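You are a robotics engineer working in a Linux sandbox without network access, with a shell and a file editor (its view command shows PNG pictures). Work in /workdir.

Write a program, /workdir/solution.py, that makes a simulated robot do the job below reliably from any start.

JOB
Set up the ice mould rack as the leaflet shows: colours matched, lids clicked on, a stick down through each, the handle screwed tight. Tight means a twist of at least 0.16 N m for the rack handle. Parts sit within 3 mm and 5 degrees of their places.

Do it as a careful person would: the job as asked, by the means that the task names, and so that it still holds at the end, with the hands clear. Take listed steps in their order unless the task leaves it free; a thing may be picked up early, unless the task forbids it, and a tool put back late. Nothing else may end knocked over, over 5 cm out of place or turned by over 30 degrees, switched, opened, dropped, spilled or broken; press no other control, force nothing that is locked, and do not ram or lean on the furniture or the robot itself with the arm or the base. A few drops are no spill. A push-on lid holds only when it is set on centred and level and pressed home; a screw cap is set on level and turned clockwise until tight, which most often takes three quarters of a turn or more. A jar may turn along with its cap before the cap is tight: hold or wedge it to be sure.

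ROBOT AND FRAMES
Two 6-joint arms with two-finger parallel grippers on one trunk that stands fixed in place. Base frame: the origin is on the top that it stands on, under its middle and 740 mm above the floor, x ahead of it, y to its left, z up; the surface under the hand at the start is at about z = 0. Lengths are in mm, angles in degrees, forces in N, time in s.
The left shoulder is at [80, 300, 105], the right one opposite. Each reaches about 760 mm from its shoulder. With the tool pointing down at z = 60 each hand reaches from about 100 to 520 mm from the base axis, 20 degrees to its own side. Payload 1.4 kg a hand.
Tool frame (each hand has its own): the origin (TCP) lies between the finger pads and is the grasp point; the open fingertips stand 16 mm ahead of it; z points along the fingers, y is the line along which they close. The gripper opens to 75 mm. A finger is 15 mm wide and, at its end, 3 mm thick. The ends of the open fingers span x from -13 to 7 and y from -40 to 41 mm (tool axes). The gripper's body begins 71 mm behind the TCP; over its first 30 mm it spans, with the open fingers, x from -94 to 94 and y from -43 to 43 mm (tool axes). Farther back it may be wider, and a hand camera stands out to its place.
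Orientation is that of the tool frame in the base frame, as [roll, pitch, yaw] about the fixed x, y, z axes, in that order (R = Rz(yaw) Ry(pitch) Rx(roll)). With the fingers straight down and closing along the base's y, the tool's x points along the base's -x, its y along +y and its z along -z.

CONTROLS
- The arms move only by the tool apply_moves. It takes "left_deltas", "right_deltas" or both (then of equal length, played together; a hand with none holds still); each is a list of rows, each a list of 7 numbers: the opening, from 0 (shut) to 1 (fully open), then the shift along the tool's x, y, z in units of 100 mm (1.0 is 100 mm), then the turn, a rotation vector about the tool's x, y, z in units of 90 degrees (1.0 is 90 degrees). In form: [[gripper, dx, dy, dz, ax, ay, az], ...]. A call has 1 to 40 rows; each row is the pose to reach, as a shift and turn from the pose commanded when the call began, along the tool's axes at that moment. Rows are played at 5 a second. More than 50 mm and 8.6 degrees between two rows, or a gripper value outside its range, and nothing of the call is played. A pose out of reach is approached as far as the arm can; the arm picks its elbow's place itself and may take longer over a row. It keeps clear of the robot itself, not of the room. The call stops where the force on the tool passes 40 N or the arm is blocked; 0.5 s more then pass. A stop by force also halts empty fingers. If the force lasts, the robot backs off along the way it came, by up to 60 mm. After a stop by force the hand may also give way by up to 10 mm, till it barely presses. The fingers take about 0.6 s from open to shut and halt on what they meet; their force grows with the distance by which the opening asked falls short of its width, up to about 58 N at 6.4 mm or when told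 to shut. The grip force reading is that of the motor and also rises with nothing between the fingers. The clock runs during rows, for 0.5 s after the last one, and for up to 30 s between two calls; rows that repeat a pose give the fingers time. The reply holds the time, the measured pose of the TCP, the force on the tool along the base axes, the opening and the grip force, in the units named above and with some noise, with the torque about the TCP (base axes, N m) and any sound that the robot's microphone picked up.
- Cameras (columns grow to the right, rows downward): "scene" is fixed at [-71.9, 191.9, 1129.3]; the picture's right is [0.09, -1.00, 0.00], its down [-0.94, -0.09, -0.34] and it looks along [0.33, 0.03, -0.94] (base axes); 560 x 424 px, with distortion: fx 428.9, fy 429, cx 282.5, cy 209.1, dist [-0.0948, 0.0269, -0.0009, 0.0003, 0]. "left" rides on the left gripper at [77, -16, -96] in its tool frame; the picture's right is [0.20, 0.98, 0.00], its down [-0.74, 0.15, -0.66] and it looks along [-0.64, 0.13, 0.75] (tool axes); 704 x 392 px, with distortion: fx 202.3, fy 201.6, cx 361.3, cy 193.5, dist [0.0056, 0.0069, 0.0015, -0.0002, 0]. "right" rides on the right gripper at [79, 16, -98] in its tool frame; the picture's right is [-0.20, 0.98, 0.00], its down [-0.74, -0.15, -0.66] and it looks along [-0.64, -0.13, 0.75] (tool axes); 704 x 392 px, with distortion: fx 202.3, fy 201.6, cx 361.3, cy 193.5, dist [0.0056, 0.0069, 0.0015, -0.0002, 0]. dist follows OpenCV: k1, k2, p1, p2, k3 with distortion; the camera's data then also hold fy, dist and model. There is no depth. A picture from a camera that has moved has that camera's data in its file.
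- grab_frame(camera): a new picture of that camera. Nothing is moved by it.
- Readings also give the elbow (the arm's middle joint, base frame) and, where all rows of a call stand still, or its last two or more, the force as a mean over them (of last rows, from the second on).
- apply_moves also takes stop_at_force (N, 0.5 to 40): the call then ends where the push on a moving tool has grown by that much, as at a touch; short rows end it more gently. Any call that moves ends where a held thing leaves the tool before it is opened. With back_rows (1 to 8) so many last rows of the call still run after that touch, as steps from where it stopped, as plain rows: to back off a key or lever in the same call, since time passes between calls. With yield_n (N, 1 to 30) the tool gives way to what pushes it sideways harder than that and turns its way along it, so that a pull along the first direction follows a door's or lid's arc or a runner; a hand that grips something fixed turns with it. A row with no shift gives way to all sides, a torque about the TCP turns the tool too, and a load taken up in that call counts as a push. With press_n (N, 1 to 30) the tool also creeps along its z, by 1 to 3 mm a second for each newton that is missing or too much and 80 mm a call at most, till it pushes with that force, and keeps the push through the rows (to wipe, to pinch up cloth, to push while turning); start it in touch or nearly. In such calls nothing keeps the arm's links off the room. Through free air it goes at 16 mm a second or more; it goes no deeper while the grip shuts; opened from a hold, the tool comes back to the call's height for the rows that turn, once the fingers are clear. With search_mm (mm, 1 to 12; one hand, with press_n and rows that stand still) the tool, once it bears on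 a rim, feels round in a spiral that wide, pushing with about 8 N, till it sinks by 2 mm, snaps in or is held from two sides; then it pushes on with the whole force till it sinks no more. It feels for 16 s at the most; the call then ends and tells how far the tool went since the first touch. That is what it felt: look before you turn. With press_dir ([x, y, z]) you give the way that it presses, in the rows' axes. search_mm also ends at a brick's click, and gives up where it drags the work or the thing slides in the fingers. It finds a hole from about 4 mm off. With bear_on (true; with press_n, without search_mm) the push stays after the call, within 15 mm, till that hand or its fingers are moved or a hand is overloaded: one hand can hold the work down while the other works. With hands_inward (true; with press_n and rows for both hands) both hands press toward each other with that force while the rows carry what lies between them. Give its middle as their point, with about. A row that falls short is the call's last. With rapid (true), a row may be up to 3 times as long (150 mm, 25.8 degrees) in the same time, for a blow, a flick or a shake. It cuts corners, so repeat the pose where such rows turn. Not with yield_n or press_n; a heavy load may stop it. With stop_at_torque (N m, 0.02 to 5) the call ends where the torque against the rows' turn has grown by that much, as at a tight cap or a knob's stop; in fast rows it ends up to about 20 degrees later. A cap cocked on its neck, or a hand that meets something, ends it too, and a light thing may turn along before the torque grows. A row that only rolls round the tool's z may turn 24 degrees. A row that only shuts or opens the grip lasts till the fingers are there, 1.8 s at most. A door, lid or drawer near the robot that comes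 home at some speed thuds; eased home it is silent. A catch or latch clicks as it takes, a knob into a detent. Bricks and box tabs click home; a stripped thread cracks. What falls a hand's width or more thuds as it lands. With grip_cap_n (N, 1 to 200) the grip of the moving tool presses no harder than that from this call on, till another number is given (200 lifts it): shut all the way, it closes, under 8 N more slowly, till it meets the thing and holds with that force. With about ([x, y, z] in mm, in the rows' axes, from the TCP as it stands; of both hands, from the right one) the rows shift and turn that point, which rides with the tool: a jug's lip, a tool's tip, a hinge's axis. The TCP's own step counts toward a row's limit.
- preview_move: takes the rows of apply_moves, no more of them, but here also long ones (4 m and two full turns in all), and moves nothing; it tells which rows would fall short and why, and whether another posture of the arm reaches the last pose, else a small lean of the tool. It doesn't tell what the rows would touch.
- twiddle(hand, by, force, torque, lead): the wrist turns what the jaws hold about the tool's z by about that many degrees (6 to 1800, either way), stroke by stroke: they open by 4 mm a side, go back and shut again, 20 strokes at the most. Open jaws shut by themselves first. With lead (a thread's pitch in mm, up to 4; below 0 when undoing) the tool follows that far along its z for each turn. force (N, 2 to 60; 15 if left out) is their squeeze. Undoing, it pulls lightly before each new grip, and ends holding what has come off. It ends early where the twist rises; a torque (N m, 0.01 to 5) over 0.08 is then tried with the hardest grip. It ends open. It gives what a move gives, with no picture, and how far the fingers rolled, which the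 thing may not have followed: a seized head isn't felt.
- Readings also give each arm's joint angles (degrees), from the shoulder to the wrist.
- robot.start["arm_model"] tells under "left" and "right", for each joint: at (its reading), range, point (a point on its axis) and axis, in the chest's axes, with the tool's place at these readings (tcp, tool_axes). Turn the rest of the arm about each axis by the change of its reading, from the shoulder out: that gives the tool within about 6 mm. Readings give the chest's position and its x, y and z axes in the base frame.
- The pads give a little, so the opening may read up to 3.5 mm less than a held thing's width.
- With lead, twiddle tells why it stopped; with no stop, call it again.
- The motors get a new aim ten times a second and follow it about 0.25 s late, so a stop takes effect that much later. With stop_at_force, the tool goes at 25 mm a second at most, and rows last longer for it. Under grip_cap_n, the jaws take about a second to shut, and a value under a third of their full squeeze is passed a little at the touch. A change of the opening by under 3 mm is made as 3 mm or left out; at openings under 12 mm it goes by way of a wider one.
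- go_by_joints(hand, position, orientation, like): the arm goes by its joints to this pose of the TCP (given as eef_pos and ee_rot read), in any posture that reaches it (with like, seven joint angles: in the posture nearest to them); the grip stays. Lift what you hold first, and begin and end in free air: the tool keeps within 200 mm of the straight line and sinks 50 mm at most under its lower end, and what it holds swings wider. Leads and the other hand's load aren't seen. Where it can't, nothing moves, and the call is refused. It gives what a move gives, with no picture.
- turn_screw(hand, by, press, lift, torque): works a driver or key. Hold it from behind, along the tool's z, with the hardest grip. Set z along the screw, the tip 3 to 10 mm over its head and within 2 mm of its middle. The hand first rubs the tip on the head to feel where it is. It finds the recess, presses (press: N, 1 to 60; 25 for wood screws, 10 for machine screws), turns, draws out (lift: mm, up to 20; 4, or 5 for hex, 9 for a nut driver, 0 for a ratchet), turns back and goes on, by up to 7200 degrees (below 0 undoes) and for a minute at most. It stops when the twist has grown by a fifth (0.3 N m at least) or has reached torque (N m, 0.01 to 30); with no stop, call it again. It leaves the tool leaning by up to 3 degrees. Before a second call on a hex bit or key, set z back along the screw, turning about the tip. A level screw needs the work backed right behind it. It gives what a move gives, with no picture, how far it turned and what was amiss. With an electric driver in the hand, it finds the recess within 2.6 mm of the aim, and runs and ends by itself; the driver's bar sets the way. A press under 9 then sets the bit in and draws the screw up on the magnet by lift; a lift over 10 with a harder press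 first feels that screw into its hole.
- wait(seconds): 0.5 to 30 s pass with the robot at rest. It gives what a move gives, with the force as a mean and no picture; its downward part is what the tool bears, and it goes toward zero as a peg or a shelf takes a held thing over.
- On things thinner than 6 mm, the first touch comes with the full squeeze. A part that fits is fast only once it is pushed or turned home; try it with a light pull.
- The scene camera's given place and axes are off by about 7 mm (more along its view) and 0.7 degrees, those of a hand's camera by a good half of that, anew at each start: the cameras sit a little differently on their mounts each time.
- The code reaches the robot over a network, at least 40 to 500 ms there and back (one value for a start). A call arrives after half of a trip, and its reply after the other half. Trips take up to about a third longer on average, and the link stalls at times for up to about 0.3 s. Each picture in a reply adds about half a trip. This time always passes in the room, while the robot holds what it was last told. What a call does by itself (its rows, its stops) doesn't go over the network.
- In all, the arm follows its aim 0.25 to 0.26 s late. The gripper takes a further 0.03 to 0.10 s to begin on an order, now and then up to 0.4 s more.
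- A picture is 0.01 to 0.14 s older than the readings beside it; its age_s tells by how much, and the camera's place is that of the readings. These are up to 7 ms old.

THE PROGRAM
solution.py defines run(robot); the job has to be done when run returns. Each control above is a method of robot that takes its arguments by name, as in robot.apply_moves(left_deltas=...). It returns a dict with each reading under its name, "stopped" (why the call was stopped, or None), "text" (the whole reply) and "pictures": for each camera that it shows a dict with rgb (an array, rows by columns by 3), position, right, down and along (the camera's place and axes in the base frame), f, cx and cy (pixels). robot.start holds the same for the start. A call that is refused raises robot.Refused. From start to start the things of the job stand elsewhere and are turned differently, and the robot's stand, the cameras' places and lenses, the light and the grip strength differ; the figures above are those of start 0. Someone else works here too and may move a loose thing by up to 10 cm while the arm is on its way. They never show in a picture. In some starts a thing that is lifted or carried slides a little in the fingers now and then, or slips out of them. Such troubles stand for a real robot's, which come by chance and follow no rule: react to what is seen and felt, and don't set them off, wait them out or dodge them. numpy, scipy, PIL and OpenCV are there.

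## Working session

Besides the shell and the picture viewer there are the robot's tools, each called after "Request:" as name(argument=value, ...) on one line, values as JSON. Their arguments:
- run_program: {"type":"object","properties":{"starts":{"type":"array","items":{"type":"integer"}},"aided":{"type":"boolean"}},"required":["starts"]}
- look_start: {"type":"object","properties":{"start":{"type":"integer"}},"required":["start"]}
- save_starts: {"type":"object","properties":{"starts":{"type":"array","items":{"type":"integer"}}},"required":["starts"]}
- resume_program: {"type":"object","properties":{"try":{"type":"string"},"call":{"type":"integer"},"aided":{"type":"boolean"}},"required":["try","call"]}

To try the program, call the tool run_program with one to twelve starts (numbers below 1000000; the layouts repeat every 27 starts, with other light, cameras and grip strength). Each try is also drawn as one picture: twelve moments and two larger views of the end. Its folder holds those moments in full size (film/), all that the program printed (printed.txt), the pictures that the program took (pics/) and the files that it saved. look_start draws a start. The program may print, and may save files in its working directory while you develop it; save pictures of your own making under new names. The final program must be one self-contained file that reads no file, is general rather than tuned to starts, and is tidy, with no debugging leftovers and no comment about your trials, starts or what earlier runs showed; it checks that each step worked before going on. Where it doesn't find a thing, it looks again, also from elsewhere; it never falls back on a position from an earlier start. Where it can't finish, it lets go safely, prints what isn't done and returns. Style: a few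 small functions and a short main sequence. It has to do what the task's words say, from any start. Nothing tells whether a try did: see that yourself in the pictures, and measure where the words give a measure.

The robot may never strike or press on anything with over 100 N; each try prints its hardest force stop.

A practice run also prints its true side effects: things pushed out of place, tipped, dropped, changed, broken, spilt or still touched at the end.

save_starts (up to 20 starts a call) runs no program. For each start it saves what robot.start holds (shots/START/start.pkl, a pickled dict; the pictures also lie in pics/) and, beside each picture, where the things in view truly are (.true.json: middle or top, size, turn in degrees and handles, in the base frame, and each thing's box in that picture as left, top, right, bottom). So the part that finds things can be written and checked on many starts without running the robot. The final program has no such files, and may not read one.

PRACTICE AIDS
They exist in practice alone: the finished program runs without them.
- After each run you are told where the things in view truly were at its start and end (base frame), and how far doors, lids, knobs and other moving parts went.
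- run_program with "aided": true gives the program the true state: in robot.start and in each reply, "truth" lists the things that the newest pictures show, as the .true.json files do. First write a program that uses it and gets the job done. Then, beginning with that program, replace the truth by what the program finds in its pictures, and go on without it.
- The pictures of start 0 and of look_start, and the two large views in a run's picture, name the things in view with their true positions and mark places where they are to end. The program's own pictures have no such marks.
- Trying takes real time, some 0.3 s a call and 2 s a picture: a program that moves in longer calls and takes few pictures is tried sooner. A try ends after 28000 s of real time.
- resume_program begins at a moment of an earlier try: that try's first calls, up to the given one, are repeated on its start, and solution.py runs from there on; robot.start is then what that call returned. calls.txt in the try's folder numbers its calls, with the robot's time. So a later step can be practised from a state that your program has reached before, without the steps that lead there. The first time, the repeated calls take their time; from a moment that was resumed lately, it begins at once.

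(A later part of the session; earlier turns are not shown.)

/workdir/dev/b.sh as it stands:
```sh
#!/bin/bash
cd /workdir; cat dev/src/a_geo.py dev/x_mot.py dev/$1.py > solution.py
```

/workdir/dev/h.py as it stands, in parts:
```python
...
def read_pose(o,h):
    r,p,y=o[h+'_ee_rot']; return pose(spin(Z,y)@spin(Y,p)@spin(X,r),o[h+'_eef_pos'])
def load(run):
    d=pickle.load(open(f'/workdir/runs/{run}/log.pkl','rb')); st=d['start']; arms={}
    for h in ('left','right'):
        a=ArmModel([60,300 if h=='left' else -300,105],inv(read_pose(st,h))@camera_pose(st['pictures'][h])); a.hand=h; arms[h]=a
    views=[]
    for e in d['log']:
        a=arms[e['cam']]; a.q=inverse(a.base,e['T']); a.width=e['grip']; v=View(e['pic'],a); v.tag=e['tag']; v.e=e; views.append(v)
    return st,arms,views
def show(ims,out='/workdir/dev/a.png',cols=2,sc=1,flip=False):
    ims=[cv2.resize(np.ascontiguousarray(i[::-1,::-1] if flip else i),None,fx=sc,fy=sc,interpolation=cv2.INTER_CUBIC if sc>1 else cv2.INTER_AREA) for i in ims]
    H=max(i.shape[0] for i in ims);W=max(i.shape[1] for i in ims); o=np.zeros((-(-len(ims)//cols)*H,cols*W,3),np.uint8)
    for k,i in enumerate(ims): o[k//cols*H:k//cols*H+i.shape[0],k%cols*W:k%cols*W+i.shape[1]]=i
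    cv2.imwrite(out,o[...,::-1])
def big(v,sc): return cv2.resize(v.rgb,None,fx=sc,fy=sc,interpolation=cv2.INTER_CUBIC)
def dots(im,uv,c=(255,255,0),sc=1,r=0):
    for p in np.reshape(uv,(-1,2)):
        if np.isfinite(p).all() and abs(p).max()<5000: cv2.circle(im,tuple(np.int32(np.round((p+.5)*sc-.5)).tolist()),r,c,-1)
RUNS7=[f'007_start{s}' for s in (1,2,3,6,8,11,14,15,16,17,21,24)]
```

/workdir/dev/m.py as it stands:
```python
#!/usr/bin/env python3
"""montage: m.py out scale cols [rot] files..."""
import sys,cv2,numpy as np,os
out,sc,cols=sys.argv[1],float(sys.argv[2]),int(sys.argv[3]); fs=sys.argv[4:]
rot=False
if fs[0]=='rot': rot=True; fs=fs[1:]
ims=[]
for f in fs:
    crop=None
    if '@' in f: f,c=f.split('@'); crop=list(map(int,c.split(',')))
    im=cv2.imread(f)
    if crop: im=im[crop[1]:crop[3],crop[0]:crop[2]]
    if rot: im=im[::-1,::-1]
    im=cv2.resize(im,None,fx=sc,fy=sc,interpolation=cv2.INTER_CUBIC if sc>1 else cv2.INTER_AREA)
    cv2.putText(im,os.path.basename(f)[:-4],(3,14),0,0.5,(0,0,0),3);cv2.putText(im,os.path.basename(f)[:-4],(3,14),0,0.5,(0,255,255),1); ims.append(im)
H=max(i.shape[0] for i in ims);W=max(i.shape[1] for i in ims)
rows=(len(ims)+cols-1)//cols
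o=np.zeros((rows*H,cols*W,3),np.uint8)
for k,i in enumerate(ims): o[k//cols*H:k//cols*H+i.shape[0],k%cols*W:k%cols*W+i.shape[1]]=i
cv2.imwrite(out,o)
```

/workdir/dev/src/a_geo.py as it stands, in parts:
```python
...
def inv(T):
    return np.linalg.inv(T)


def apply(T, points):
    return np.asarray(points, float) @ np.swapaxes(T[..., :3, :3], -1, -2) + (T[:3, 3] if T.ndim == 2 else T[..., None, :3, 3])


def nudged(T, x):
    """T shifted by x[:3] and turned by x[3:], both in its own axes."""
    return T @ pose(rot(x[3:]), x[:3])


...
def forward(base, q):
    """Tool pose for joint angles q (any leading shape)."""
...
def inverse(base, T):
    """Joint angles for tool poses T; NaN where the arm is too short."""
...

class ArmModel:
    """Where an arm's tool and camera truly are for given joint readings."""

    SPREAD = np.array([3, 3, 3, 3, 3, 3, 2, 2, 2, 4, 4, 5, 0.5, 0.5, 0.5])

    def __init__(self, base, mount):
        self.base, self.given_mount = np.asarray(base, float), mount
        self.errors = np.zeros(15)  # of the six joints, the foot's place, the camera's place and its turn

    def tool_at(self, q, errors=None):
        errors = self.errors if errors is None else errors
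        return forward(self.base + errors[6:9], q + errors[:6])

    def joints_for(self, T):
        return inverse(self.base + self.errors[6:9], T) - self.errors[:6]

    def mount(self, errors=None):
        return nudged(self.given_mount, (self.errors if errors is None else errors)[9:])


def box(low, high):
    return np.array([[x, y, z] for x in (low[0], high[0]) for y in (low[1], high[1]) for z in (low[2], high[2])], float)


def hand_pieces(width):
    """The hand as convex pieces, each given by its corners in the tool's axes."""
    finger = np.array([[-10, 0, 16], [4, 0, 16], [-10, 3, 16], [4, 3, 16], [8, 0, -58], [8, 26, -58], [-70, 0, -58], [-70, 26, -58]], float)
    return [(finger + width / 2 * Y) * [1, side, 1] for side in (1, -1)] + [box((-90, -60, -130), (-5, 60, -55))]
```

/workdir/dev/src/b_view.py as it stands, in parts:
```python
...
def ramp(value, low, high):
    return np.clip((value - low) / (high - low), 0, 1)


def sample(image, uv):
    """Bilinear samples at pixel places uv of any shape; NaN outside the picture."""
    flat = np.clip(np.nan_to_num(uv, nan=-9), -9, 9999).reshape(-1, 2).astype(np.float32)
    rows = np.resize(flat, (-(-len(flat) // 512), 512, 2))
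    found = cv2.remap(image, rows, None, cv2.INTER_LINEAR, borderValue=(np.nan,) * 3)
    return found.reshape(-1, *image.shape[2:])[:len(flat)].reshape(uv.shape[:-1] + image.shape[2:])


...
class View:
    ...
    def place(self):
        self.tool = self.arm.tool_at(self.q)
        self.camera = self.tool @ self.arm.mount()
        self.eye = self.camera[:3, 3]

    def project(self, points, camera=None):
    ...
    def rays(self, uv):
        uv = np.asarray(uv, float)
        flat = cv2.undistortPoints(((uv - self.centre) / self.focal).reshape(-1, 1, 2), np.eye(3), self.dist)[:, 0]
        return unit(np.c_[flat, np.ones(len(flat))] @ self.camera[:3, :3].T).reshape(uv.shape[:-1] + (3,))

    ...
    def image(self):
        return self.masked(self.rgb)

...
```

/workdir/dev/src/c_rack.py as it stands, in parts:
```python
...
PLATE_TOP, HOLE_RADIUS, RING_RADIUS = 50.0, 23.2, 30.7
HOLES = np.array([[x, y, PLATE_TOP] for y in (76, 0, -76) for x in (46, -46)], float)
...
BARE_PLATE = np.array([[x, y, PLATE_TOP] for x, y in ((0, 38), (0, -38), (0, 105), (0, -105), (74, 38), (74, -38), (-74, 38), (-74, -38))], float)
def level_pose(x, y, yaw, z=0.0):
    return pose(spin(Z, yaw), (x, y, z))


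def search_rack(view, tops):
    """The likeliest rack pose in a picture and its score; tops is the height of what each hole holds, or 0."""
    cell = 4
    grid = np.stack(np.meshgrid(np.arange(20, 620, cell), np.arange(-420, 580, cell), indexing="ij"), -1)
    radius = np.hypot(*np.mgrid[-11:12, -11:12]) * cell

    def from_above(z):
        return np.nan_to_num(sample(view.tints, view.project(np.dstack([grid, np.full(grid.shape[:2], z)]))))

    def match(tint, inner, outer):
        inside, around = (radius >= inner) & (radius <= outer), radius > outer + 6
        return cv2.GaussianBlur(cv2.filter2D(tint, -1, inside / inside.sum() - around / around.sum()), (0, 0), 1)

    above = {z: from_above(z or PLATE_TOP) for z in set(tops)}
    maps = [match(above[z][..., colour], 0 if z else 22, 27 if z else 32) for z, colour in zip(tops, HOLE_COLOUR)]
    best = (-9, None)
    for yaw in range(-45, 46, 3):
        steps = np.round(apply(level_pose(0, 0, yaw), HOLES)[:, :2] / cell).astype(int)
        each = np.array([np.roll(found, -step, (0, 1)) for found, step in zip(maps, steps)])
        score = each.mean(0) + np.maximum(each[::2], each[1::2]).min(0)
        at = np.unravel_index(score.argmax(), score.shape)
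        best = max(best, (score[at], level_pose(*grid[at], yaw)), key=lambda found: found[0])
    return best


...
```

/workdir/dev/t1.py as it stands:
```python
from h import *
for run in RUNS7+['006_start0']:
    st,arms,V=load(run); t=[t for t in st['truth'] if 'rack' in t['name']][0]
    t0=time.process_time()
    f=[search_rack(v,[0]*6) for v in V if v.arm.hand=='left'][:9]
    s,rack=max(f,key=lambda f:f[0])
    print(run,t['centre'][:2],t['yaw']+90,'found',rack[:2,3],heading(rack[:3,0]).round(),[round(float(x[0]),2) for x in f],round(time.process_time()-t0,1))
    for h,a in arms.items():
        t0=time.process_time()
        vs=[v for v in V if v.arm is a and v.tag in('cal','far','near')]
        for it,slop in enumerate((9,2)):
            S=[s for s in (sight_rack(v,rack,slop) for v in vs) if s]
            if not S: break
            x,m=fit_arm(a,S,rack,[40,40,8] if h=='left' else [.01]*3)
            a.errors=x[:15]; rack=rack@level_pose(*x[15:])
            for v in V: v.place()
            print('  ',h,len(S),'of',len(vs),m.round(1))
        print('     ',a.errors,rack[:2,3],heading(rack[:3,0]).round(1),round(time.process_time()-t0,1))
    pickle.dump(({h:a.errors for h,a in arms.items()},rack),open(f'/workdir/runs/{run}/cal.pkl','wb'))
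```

```bash
cd /workdir/dev; cat > t3.py <<'E'
from h import *
run='006_start0'
st,arms,V=load(run); E,rack=pickle.load(open(f'/workdir/runs/{run}/cal.pkl','rb'))
for h,a in arms.items(): a.errors=E[h]; print(h,a.errors)
for v in V: v.place()
v=V[31]; v.camera=v.arm.mount(); v.eye=v.camera[:3,3]; print(v.eye)
def tri(a,b,side):
    a=np.array(a)/3+[190,160]-1/3; b=(np.array(b)-[0,696])/3+[190,160]-1/3
    ra,rb=v.rays(a),v.rays(b); d=side*(74.9-38.2)/2*Y
    t=np.linalg.lstsq(np.c_[-ra,rb],d,rcond=None)[0]; p=v.eye+rb*t[1]
    return p.round(1),np.linalg.norm(rb*t[1]-ra*t[0]-d).round(1)
for n,a,b,s in (('tip',(440,25),(362,702),-1),('knee',(392,98),(303,776),-1),('outer',(205,315),(50,995),-1),('outer2',(218,270),(85,943),-1),('inner',(362,325),(217,1007),-1),('rackend',(232,430),(130,1143),-1),('rackend2',(213,500),(112,1192),-1),
   ('tip+',(610,55),(680,762),1),('pad+',(690,378),(808,1085),1),('outer+',(820,437),(937,1137),1),('padback',(568,365),(637,1067),1),('slider',(400,447),(540,1152),1)):
    print(n,*tri(a,b,s))
ims=[]
for i in (20,22,23,24,25,29):
    w=V[i]; T=arms['left'].tool_at(inverse(arms['left'].base,w.e['other'][0]))
    c=w.project(apply(T,[-20,0,-70])); sc=4; im=big(w,sc); im=(255*(im/255.)**0.55).astype(np.uint8)
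    for ax,col in ((X,(255,0,0)),(Y,(0,255,0)),(Z,(0,128,255))):
        dots(im,w.project(apply(T,np.arange(-160,101,20)[:,None]*ax-70*Z*(ax is not Z))),col,sc,2)
    dots(im,w.project(apply(T,[[0,0,0],[0,37.5,16],[0,-37.5,16],arms['left'].mount()[:3,3]])),(255,255,0),sc,3)
    x,y=np.int32(c*sc); ims.append(im[max(y-260,0):y+260,x-330:x+330])
show(ims,cols=2,flip=True)
E
python3 t3.py
```

```text
left [  0.09  -0.04  -0.86  -1.02  -0.67   4.1    0.     0.     0.53   0.35  -4.48 -10.71  -0.21  -0.4   -0.19]
right [-0.15  1.04 -0.32 -0.86 -0.43 -2.24  0.36  0.69  1.55  2.47  0.2  -6.01  0.29  0.06 -0.15]
[  87.23  -18.51 -103.81]
tip [  5.7 -38.5  15.7] 1.3
knee [  0.9 -45.8  -7.4] 0.9
outer [  8.1 -61.5 -63.2] 0.1
outer2 [  3.6 -63.8 -52.8] 1.1
inner [  9.  -41.7 -63.1] 0.1
rackend [-51.8 -65.  -60.1] 4.1
rackend2 [-60.4 -67.2 -65.9] 0.3
tip+ [ 3.1 40.6 17.4] 0.3
pad+ [  6.8  41.8 -64.2] 0.2
outer+ [  7.1  59.4 -69.7] 1.0
padback [-59.1  43.4 -31.8] 0.3
slider [  1.4   2.4 -74.4] 0.3
```

View /workdir/dev/a.png

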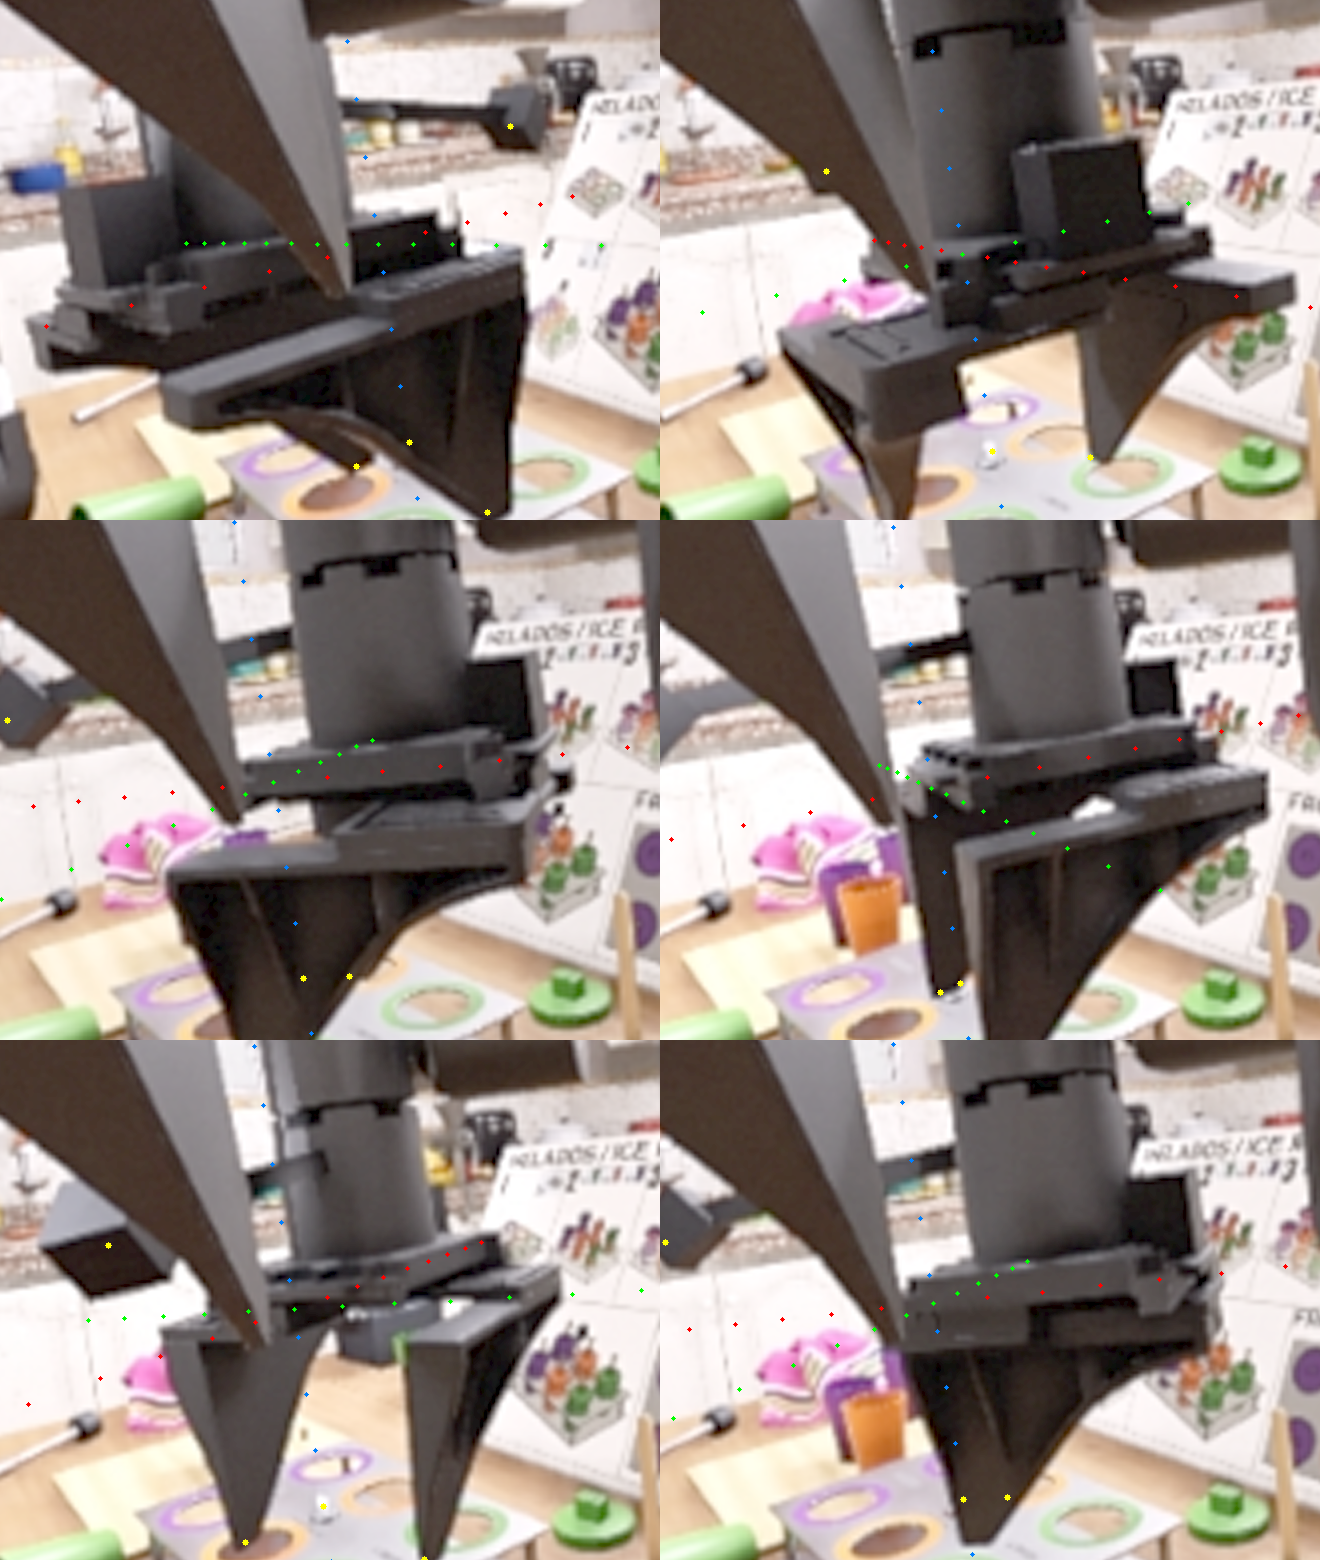

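```bash
cd /workdir/dev; cat > t4.py <<'E'
from h import *
for run in RUNS7:
    d=pickle.load(open(f'/workdir/runs/{run}/log.pkl','rb')); st=d['start']; E,rack=pickle.load(open(f'/workdir/runs/{run}/cal.pkl','rb'))
    a=ArmModel([60,300,105],np.eye(4)); a.errors=E['left']; T=read_pose(st,'left'); t=[t for t in st['truth'] if 'rack' in t['name']][0]
    m=st['arm_model']['left']
    print(run,T[:3,3],np.array(st['left_joint angles']),'true-read',a.tool_at(inverse(a.base,T))[:3,3]-T[:3,3],'rack err',rack[:2,3]-t['centre'][:2],a.errors[:6])
print(m)
E
python3 t4.py; grep -h -i "rack" ../runs/007_start2/*.txt | head; ls ../runs/007_start2
```

```text
007_start1 [395.8 295.8 115.9] [ 0.5 25.2  0.  76.  79.9 89.6  0.5] true-read [ 0.58 -4.98  3.02] rack err [-1.12 -3.36] [ 0.04 -0.16 -0.11 -0.05 -1.74 -0.27]
007_start2 [397.8 295.3 114. ] [ 0.5 25.3  0.  76.2 79.3 89.6  0.5] true-read [-14.87   0.21   2.27] rack err [-106.58    0.06] [-0.07 -0.37  0.12  3.47  0.98 -3.1 ]
007_start3 [397.8 296.1 115.9] [ 0.5 25.3  0.  75.7 79.7 89.7  0.5] true-read [-14.11   6.02   1.31] rack err [-13.53   4.38] [-0.03 -0.   -0.22  3.62  2.21 -0.44]
007_start6 [398.7 295.9 125.6] [ 0.5 25.4  0.  73.3 81.7 89.7  0.6] true-read [18.04  0.48 -0.71] rack err [15.97 -0.03] [-0.04  0.5  -0.7  -3.61  0.04  0.94]
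007_start8 [396.5 295.2 115.5] [ 0.6 25.2  0.  76.1 79.6 89.6  0.6] true-read [-3.55 -1.01  1.88] rack err [-96.08  -5.44] [-0.   -0.16 -0.45  1.26 -0.38  0.08]
007_start11 [396.5 295.9 116.2] [ 0.5 25.2  0.  75.9 79.8 89.7  0.6] true-read [-5.96  5.32  2.91] rack err [-5.76  4.07] [ 0.06 -0.08 -0.49  1.9   1.16  2.02]
007_start14 [398.2 295.5 107.6] [ 0.5 25.2  0.  77.7 77.6 89.6  0.5] true-read [-19.33  -0.92  -0.09] rack err [-20.19  -1.83] [ 0.02  0.4   0.39  4.29 -0.7   1.04]
007_start15 [396.1 295.5 117. ] [ 0.5 25.3  0.  75.6 80.3 89.6  0.5] true-read [ 4.83 -2.97  3.53] rack err [-80.25   6.26] [-0.08 -0.65  0.66 -1.78  0.37 -4.57]
007_start16 [398.4 295.2 120.6] [ 0.5 25.4  0.  74.5 80.6 89.5  0.6] true-read [19.55 -3.99  3.03] rack err [-73.27  -4.62] [ 0.01 -0.17 -1.18 -3.57 -1.61  1.01]
007_start17 [397.3 295.7 129.2] [ 0.5 25.6  0.  72.4 82.9 89.7  0.5] true-read [-3.77 -0.68  2.9 ] rack err [-4.62  0.2 ] [ 0.08 -0.09 -0.33  1.19 -0.77  1.39]
007_start21 [396.9 295.1 115.5] [ 0.6 25.2  0.  75.9 79.7 89.7  0.6] true-read [-1.17  1.5   2.9 ] rack err [-92.92  -1.1 ] [ 0.01 -0.26 -0.41  0.66  0.41  0.33]
007_start24 [397.7 296.  117.3] [ 0.4 25.2  0.  75.6 79.9 89.6  0.5] true-read [-9.6   4.57  3.16] rack err [-9.86  2.41] [-0.02 -0.12 -0.09  2.39  1.97 -1.41]
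{'at': [0.43, 25.19, 0.01, 75.57, 79.86, 89.6, 0.54], 'range': [[-148.0, 173.0], [-88.0, 118.0], [0.0, 0.0], [2.0, 175.0], [-88.0, 88.0], [2.0, 178.0], [-118.0, 118.0]], 'point': [[60.0, 300.0, -40.9], [80.0, 299.8, 0.0], [80.0, 299.8, 0.0], [192.4, 299.0, 238.9], [444.3, 297.1, 252.1], [482.9, 296.8, 177.7], [443.1, 296.9, 142.8]], 'axis': [[0.0, 0.0, -1.0], [0.0075, 1.0, 0.0], [0.0, 0.0, 0.0], [0.0075, 1.0, 0.0], [0.0075, 1.0, 0.0], [0.9999, -0.0075, -0.0109], [0.011, 0.0069, 0.9999]], 'slides': [False, False, False, False, False, False, False], 'tcp': [397.6, 295.9, 12.3], 'tool_axes': [[-0.9999, -0.0019, 0.011], [-0.002, 1.0, -0.0069], [-0.011, -0.0069, -0.9999]]}
cal.pkl
calls.txt
film
film.png
log.pkl
out.txt
pics
printed.txt
solution.py
```

```bash
cd /workdir; ls runs/007_start2/film; P=runs/007_start2/pics; python3 dev/m.py dev/a.png 1 2 rot $P/027_left.png $P/044_left.png $P/042_left.png $P/021_left.png;  python3 dev/m.py dev/b.png 1 2 $(ls runs/007_start2/film/*.png | head -2) $(ls runs/007_start2/film/*.png | tail -2); python3 - <<'E'
import cv2,numpy as np
a=cv2.imread('/workdir/dev/a.png');b=cv2.imread('/workdir/dev/b.png'); b=cv2.resize(b,None,fx=a.shape[1]/b.shape[1],fy=a.shape[1]/b.shape[1]); cv2.imwrite('/workdir/dev/a.png',np.vstack([a,b]))
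E
```

```text
00_0s.png
01_6s.png
02_17s.png
03_24s.png
04_31s.png
05_37s.png
06_50s.png
07_56s.png
08_61s.png
09_68s.png
10_81s.png
11_82s.png[ WARN:0@0.007] global loadsave.cpp:275 findDecoder imread_('runs/007_start2/pics/027_left.png'): can't open/read file: check file path/integrity
Traceback (most recent call last):
  File "/workdir/dev/m.py", line 13, in <module>
    if rot: im=im[::-1,::-1]
               ~~^^^^^^^^^^^
TypeError: 'NoneType' object is not subscriptable
```

View /workdir/dev/a.png

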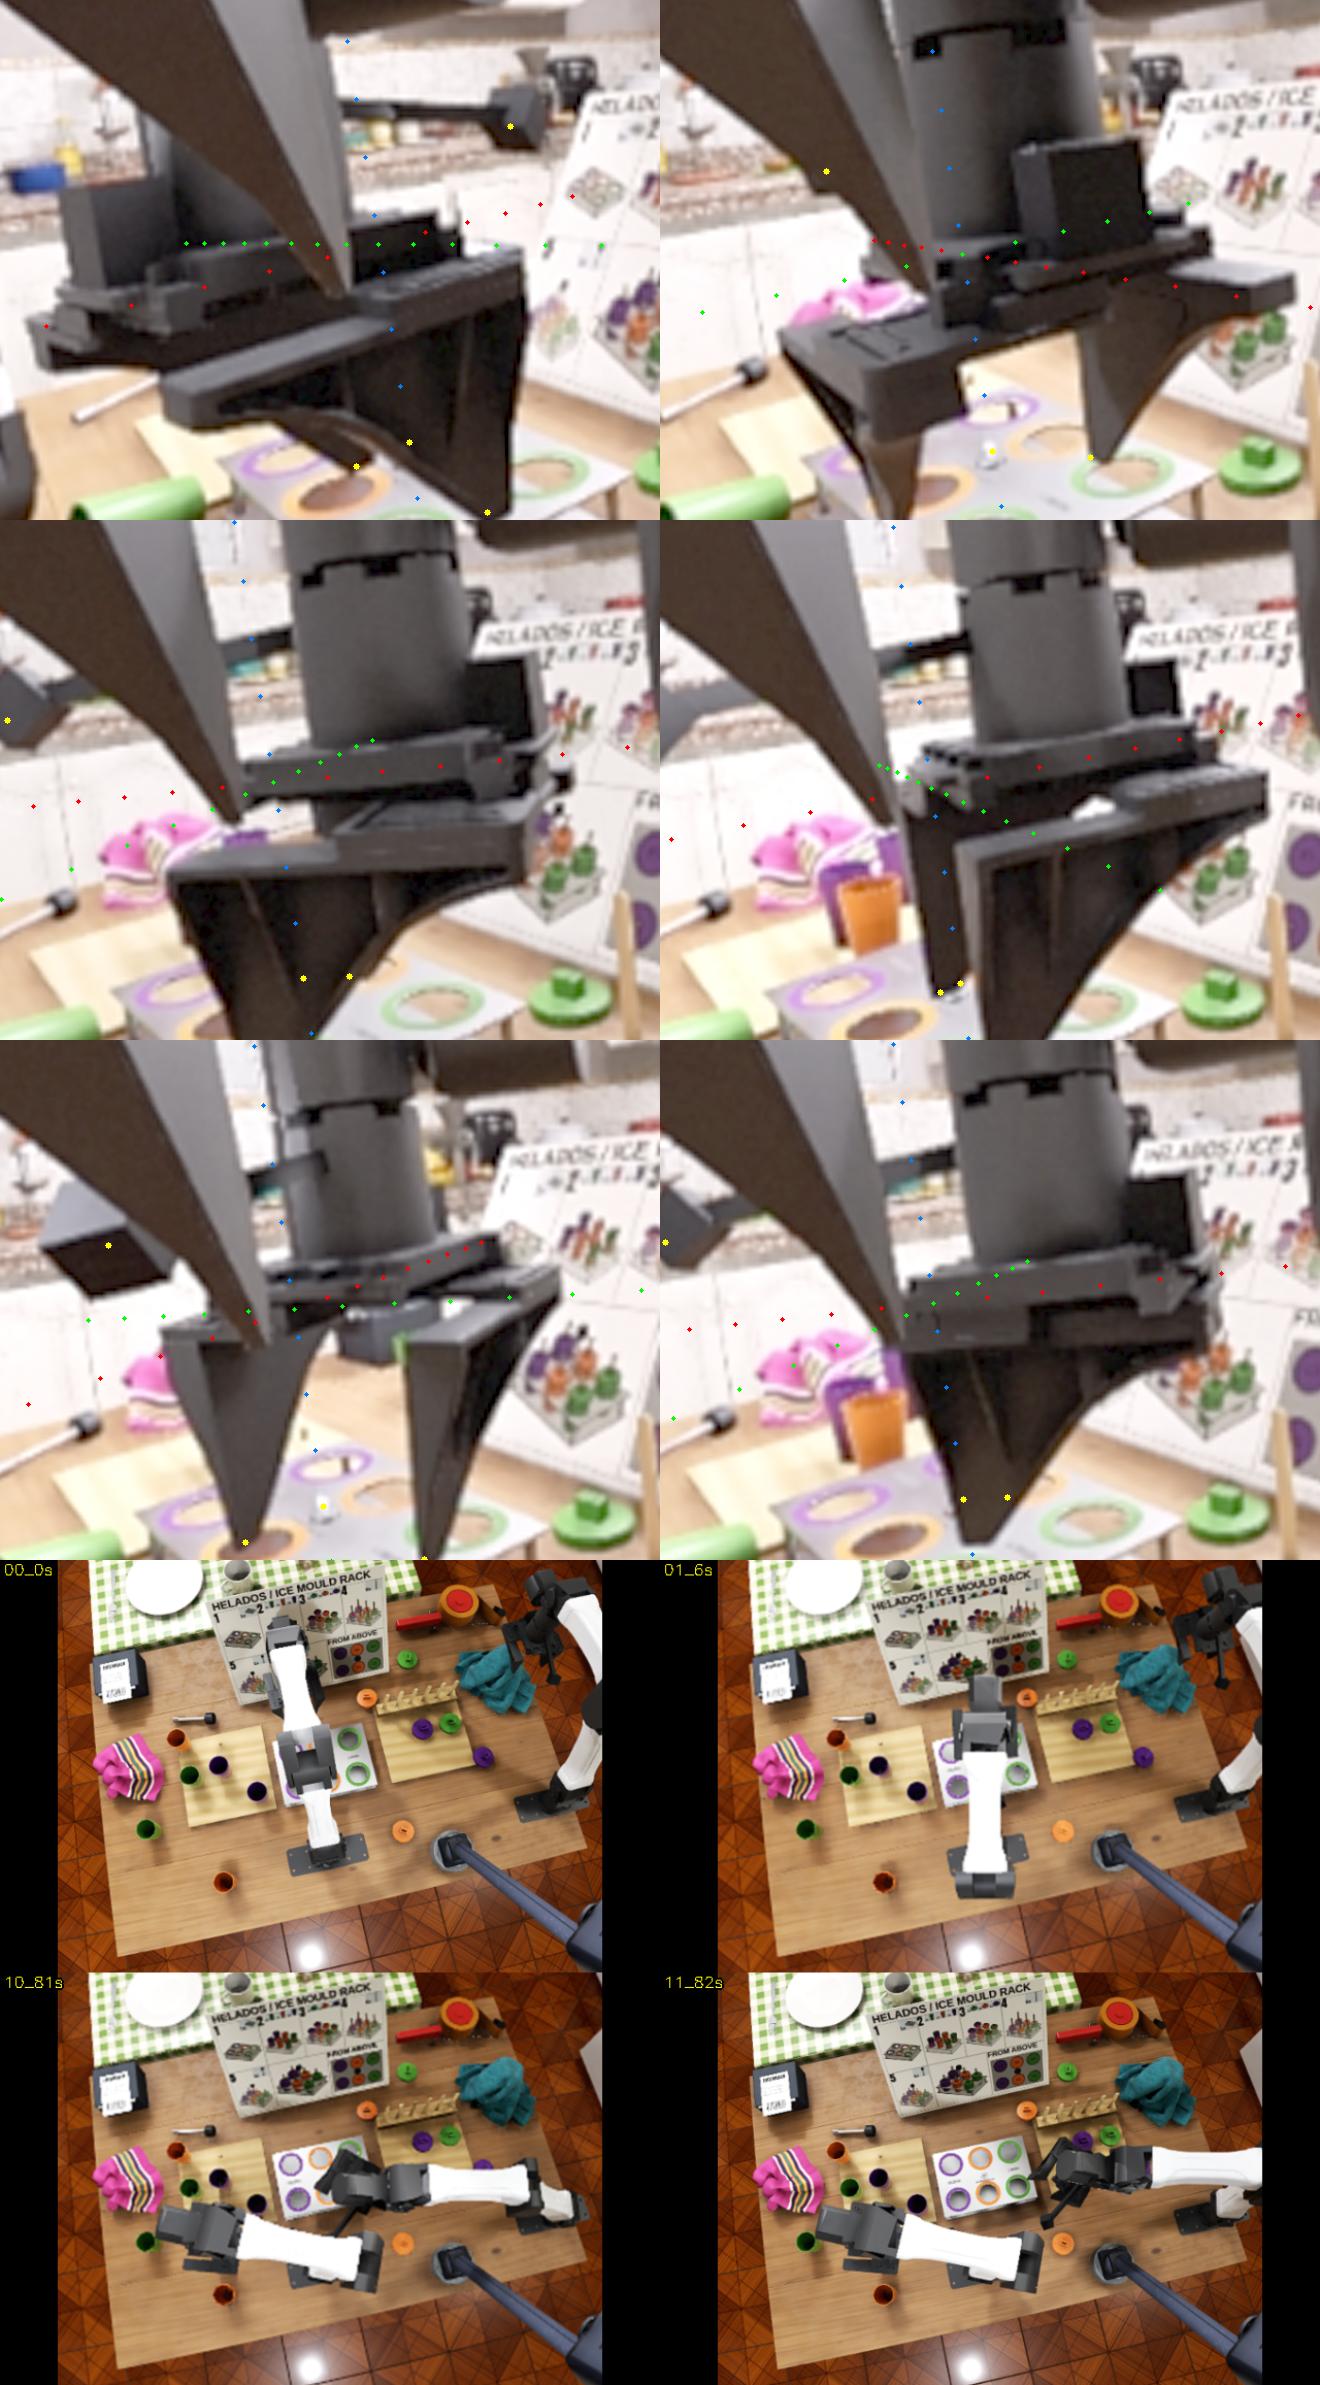

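```bash
cd /workdir; python3 - <<'E'
s=open('dev/src/a_geo.py').read()
i=s.index('class ArmModel')
s=s[:i]+'''class ArmModel:
    """Where an arm's tool and camera truly are for given joint readings."""

    SPREAD = np.array([0.7, 0.7, 0.7, 3, 3, 3, 2, 2, 2, 4, 4, 6, 0.5, 0.5, 0.5])

    def __init__(self, base, start, mount):
        self.base, self.given_mount = np.asarray(base, float), mount
        self.first = inverse(self.base, start)
        self.errors = np.zeros(15)  # of the six joints, the tool's first place, the camera's place and its turn

    def foot(self, errors=None):
        errors = self.errors if errors is None else errors
        return errors[6:9] + forward(self.base, self.first)[:3, 3] - forward(0, self.first + errors[:6])[:3, 3]

    def tool_at(self, q, errors=None):
        errors = self.errors if errors is None else errors
        return forward(self.foot(errors), q + errors[:6])

    def joints_for(self, T):
        return inverse(self.foot(), T) - self.errors[:6]

    def mount(self, errors=None):
        return nudged(self.given_mount, (self.errors if errors is None else errors)[9:])


def box(low, high):
    return np.array([[x, y, z] for x in (low[0], high[0]) for y in (low[1], high[1]) for z in (low[2], high[2])], float)


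def hand_pieces(width):
    """The hand as convex pieces, each given by its corners in the tool's axes."""
    tip = np.array([[x, y, z] for z, xs, ys in ((16, (-7, 5), (0, 3)), (-7, (-28, 7), (0, 8)), (-55, (-58, 8), (2, 26)), (-68, (-58, 8), (2, 26)))
                    for x in xs for y in ys], float)
    heel = box((-92, 2, -70), (-50, 28, -54))
    fingers = [(piece + width / 2 * Y) * [1, side, 1] for side in (1, -1) for piece in (tip, heel)]
    return fingers + [box((-95, -48, -95), (3, 48, -62)), box((-76, -32, -160), (-12, 32, -95))]
'''
open('dev/src/a_geo.py','w').write(s)
s=open('dev/src/c_rack.py').read()
s=s.replace('''    def from_above(z):
        return np.nan_to_num(sample(view.tints, view.project(np.dstack([grid, np.full(grid.shape[:2], z)]))))
''','''    def from_above(image, z):
        return np.nan_to_num(sample(image, view.project(np.dstack([grid, np.full(grid.shape[:2], z)]))))
''').replace("from_above(z or PLATE_TOP)","from_above(view.tints, z or PLATE_TOP)")
s=s.replace('''    best = (-9, None)
''','''    grey = 2 * ramp(view.image.min(-1) / (view.image.max(-1) + 1), 0.6, 0.8) - 1
    maps += [cv2.GaussianBlur(from_above(grey, PLATE_TOP), (0, 0), 1.5)] * len(BARE_PLATE)
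    best = (-9, None)
''').replace("apply(level_pose(0, 0, yaw), HOLES)[:, :2]","apply(level_pose(0, 0, yaw), np.r_[HOLES, BARE_PLATE])[:, :2]")
s=s.replace("score = each.mean(0) + np.maximum(each[::2], each[1::2]).min(0)","score = each[:6].mean(0) + np.maximum(each[0:6:2], each[1:6:2]).min(0) + 0.4 * each[6:].mean(0)")
open('dev/src/c_rack.py','w').write(s)
s=open('dev/h.py').read()
s=s.replace("105],inv(read_pose","105],read_pose(st,h),inv(read_pose")
open('dev/h.py','w').write(s)
s=open('dev/t1.py').read()
s=s.replace("            print('  ',h,len(S),'of',len(vs),m.round(1))\n","        print('  ',h,len(S),'of',len(vs),m.round(1))\n").replace("[round(float(x[0]),2) for x in f]","[(round(float(x[0]),2),int(x[1][0,3])) for x in f if x[0]>.6]")
open('dev/t1.py','w').write(s)
E
cd dev; python3 t1.py | cut -c1-170
```

```text
007_start1 [296.0, 238.0] 0.0 found [296. 244.] 0.0 [(0.98, 304), (1.15, 296), (1.05, 292), (0.9, 304)] 1.2
   left 12 of 17 [1.4 1.1 1.2 1.4 1.3 1.2 2.3 1.7 0.9 0.6 1.4 1.2]
      [-0.   -0.08  0.14 -0.28 -1.73 -0.27  0.    0.    2.58  0.   -2.24  3.43 -0.01  0.3   0.25] [294.27 239.65] -0.4 5.9
   right 8 of 14 [1.5 1.8 1.8 1.2 1.3 1.3 6.9 1.5]
      [-0.04  0.97  0.49 -1.88 -1.17 -0.4  -3.35  0.23 -0.52 -2.23  4.17  6.69 -0.24 -0.17 -0.04] [294.27 239.65] -0.4 4.9
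007_start2 [281.0, 260.0] 0.0 found [284. 256.] -3.0 [(0.83, 292), (0.96, 296), (0.97, 284), (0.81, 280)] 1.1
   left 13 of 17 [0.8 1.1 1.1 1.2 0.7 1.  0.8 2.5 1.6 1.2 0.6 0.7 0.5]
      [-0.   -0.37  0.07  3.54  1.   -3.16 -0.    0.    2.76 -3.1  -0.18  1.43  0.15  0.2   0.19] [281.28 260.02] 0.2 6.0
   right 9 of 14 [2.3 2.3 1.9 2.7 1.5 2.4 1.8 1.8 2.6]
      [ 0.22  1.19  0.15 -1.35 -1.49 -0.3   1.18 -1.52 -1.56  0.1   0.15 -7.86 -0.46  0.62  0.42] [281.28 260.02] 0.2 4.6
007_start3 [290.0, 150.0] 0.0 found [308. 128.] 0.0 [(1.32, 288), (1.37, 308), (1.2, 300), (1.09, 280)] 1.1
   left 12 of 17 [1.9 1.  1.1 1.1 0.8 0.9 0.8 1.2 2.3 1.  0.9 1.3]
      [ 0.   -0.04 -0.56  3.92  2.22 -0.44  0.   -0.    1.09  2.91  3.24 -9.22  0.41  0.19  0.02] [290.5 148.4] 0.5 5.4
   right 11 of 14 [2.  2.3 1.7 2.6 2.  1.7 2.7 1.3 1.2 1.4 1.4]
      [ 0.05  0.92  0.22  0.18  1.08  3.92  4.15 -1.15 -1.    4.55 -0.97 -9.85 -0.67  0.01 -0.12] [290.5 148.4] 0.5 5.2
007_start6 [288.0, -47.0] 3.0 found [268. -28.] 6.0 [(0.73, 268), (0.75, 268)] 1.1
   left 12 of 17 [1.8 1.  1.4 1.2 1.2 1.3 2.  1.3 1.3 1.4 1.3 1.4]
      [ 0.    0.49 -0.38 -3.9   0.04  0.95  0.    0.   -0.44  1.22 -3.52  1.23 -0.28 -0.23 -0.21] [286.27 -47.7 ] 3.1 5.2
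   right 0 of 14 [1.8 1.  1.4 1.2 1.2 1.3 2.  1.3 1.3 1.4 1.3 1.4]
      [0. 0. 0. 0. 0. 0. 0. 0. 0. 0. 0. 0. 0. 0. 0.] [286.27 -47.7 ] 3.1 2.5
007_start8 [282.0, 248.0] 3.0 found [276. 248.] 3.0 [(0.86, 280), (0.93, 280), (0.98, 280), (1.04, 276)] 1.1
   left 12 of 17 [1.  0.5 0.8 1.1 0.8 0.8 2.5 1.7 1.8 0.9 1.5 0.6]
      [-0.   -0.09 -0.3   1.18 -0.28 -0.11 -0.    0.    1.88  1.02  1.11  1.1  -0.26 -0.02 -0.07] [281.35 248.6 ] 3.1 6.0
   right 8 of 14 [1.7 1.2 1.1 1.3 1.2 1.3 1.  0.9]
      [ 0.02  0.46  0.31 -1.18 -0.71 -2.11 -1.22  0.62 -0.83  0.13  0.71 -1.1  -0.17 -0.07 -0.1 ] [281.35 248.6 ] 3.1 4.9
007_start11 [240.0, 200.0] 0.0 found [244. 200.] 3.0 [(0.95, 228), (1.03, 244), (1.23, 244), (1.18, 232)] 1.1
   left 12 of 17 [1.1 0.7 0.9 1.4 1.3 1.6 1.1 1.1 0.7 1.2 1.2 0.9]
      [ 0.   -0.06 -0.43  1.86  1.16  2.    0.   -0.    2.36  1.13 -1.52 -3.35 -0.57 -0.09 -0.05] [240.   199.01] 0.0 5.7
   right 10 of 14 [1.9 1.9 2.9 2.2 1.3 1.7 1.7 1.  1.2 1.2]
      [  0.68   0.81   0.28   2.89  -1.4   -2.16   1.58   0.31  -1.15   1.5   -0.94 -14.64  -0.49   0.28   0.09] [240.   199.01] 0.0 5.3
007_start14 [287.0, 103.0] 2.0 found [300.  92.] 0.0 [(1.05, 304), (1.12, 312), (1.13, 300), (0.77, 296)] 1.1
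   left 12 of 17 [1.7 1.6 2.8 2.1 1.7 2.1 1.7 2.  2.2 2.4 1.8 1.4]
      [-0.    0.36  0.05  4.57 -0.71  1.03  0.   -0.   -0.21  2.37 -1.89  5.28 -0.06  0.19  0.1 ] [285.84 102.14] 2.0 5.3
   right 10 of 14 [1.  1.3 1.2 1.9 2.1 1.6 2.4 1.4 1.3 2.2]
      [-0.02  0.69 -0.02  2.76  0.63  0.14 -1.21 -0.94  1.4  -2.77 -0.3  -1.27 -1.09 -0.11 -0.03] [285.84 102.14] 2.0 5.1
007_start15 [290.0, 250.0] 0.0 found [284. 252.] -3.0 [(0.88, 304), (0.94, 288), (1.03, 284), (0.89, 296)] 1.1
   left 12 of 17 [12.1 10.   8.5 10.3  4.   7.8  6.2  6.4  6.   6.2  3.2  2.7]
      [ 0.01 -0.08  1.16 -2.42  0.12 -4.24 -0.01 -0.    2.3  -3.06  0.93 -2.7  -0.04 -0.15 -0.14] [296.58 260.2 ] 0.9 5.7
   right 3 of 14 [0.5 1.  2.1]
      [ 0.69 -0.34  0.18 -1.76 -1.24 -1.02  0.19 -0.33  0.3  -0.93  0.94 -3.19 -0.2   0.06  0.03] [296.58 260.2 ] 0.9 3.9
007_start16 [309.0, 244.0] 1.0 found [212. 244.] 3.0 [(0.7, 212), (0.68, 320)] 1.1
   left 6 of 17 [1.1 1.8 1.6 0.6 5.1 2.1]
      [-0.    0.1  -0.19 -4.58 -1.67  1.05  0.    0.    1.74  1.53 -2.92  2.3  -0.15 -0.17 -0.17] [216.05 243.45] 0.6 5.0
   right 7 of 14 [1.3 1.3 0.6 1.5 0.4 2.6 2.7]
      [ 0.06  0.86  0.59 -0.29 -0.14 -1.05 -1.35 -1.16  0.44  4.17  4.01 -4.46 -0.21  0.32 -0.02] [216.05 243.45] 0.6 3.6
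007_start17 [304.0, 243.0] 3.0 found [300. 244.] 6.0 [(0.89, 300), (1.28, 300), (0.72, 304), (1.14, 300), (0.85, 300)] 1.1
   left 11 of 17 [1.2 1.1 1.8 0.9 1.4 0.8 0.8 0.9 0.7 1.9 1.6]
      [ 0.   -0.05 -0.22  1.08 -0.78  1.39  0.   -0.    2.4   0.1   0.41  3.14 -0.28  0.03  0.06] [302.98 244.05] 2.6 6.0
   right 9 of 14 [ 1.6  2.9  3.4  2.   2.1  1.6 14.6  0.9  2.3]
      [-1.05  1.14 -0.09 -2.26  2.67  1.18 -2.79 -0.65 -0.05 -0.84  4.26  7.04 -0.83  0.06  0.1 ] [302.98 244.05] 2.7 5.0
007_start21 [274.0, 263.0] 1.0 found [264. 256.] 3.0 [(0.63, 268), (0.81, 276), (0.86, 272), (0.88, 264)] 1.1
   left 13 of 17 [1.2 0.7 2.2 0.7 1.  0.6 0.8 0.8 0.9 0.6 1.1 0.9 0.7]
      [ 0.   -0.02 -0.2   0.49  0.43  0.23 -0.   -0.    2.45  4.76  1.55 -7.84 -0.2  -0.12 -0.31] [273.91 262.49] 1.3 6.1
   right 6 of 14 [1.4 3.1 0.9 1.2 1.  1.8]
      [-0.02  1.19  0.15 -1.44 -0.86 -1.27 -0.87 -1.76 -3.55  0.9   5.03  1.93 -0.39  0.14 -0.06] [273.91 262.49] 1.3 4.4
007_start24 [286.0, 254.0] 5.0 found [296. 240.] 6.0 [(0.68, 284), (1.03, 296), (0.61, 300), (0.95, 292), (0.83, 276)] 1.1
   left 13 of 17 [1.1 0.6 1.  1.3 1.3 1.6 1.1 1.7 1.3 0.7 1.2 1.2 0.7]
      [ 0.   -0.07 -0.07  2.37  1.97 -1.41  0.   -0.    2.74 -0.58 -2.18 -1.28  0.03  0.31  0.26] [285.66 251.8 ] 5.2 6.0
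   right 8 of 14 [2.2 2.8 2.6 1.4 2.3 9.1 1.7 0.8]
      [ 0.58  1.    0.24 -2.46 -0.52  2.08  3.92 -2.3  -1.52  0.77 -1.21 -0.7  -0.07  0.11 -0.  ] [285.66 251.8 ] 5.2 4.4
006_start0 [298.0, 258.0] 1.0 found [296. 264.] 6.0 [(0.89, 296), (0.69, 304), (0.75, 292), (0.6, 360), (0.61, 300), (0.83, 300), (0.94, 300), (1.01, 296)] 1.2
   left 8 of 10 [0.4 0.6 0.5 0.5 0.6 0.7 0.4 0.6]
      [  0.    -0.18  -0.07  -1.6   -0.67   4.15   0.    -0.     2.68   0.53  -3.55 -11.01  -0.12  -0.43  -0.23] [297.29 257.8 ] 1.1 4.3
   right 8 of 10 [3.4 3.8 1.7 1.6 1.5 2.7 1.1 1. ]
      [-0.13  0.95  0.25 -0.96 -0.06 -1.91 -1.41 -1.21 -1.9   2.3  -1.31 -7.91 -0.27 -0.02 -0.28] [297.29 257.8 ] 1.1 4.4
```

```bash
cd /workdir/dev; cat > t5.py <<'E'
from h import *
ims=[]
for run,idx in (('007_start16',(1,7,8)),('007_start6',(19,20,25)),('007_start15',(1,10,15))):
    st,arms,V=load(run)
    ims+=[V[i].rgb for i in idx]; ims+=[np.uint8(np.nan_to_num(V[i].tints,nan=.3)[...,[1,2,0]]*255) for i in idx]
show(ims,cols=3,sc=.66,flip=True)
E
python3 t5.py; cd ..; python3 dev/m.py dev/b.png .55 4 runs/007_start15/film/*.png
```

```text
(no output)
```

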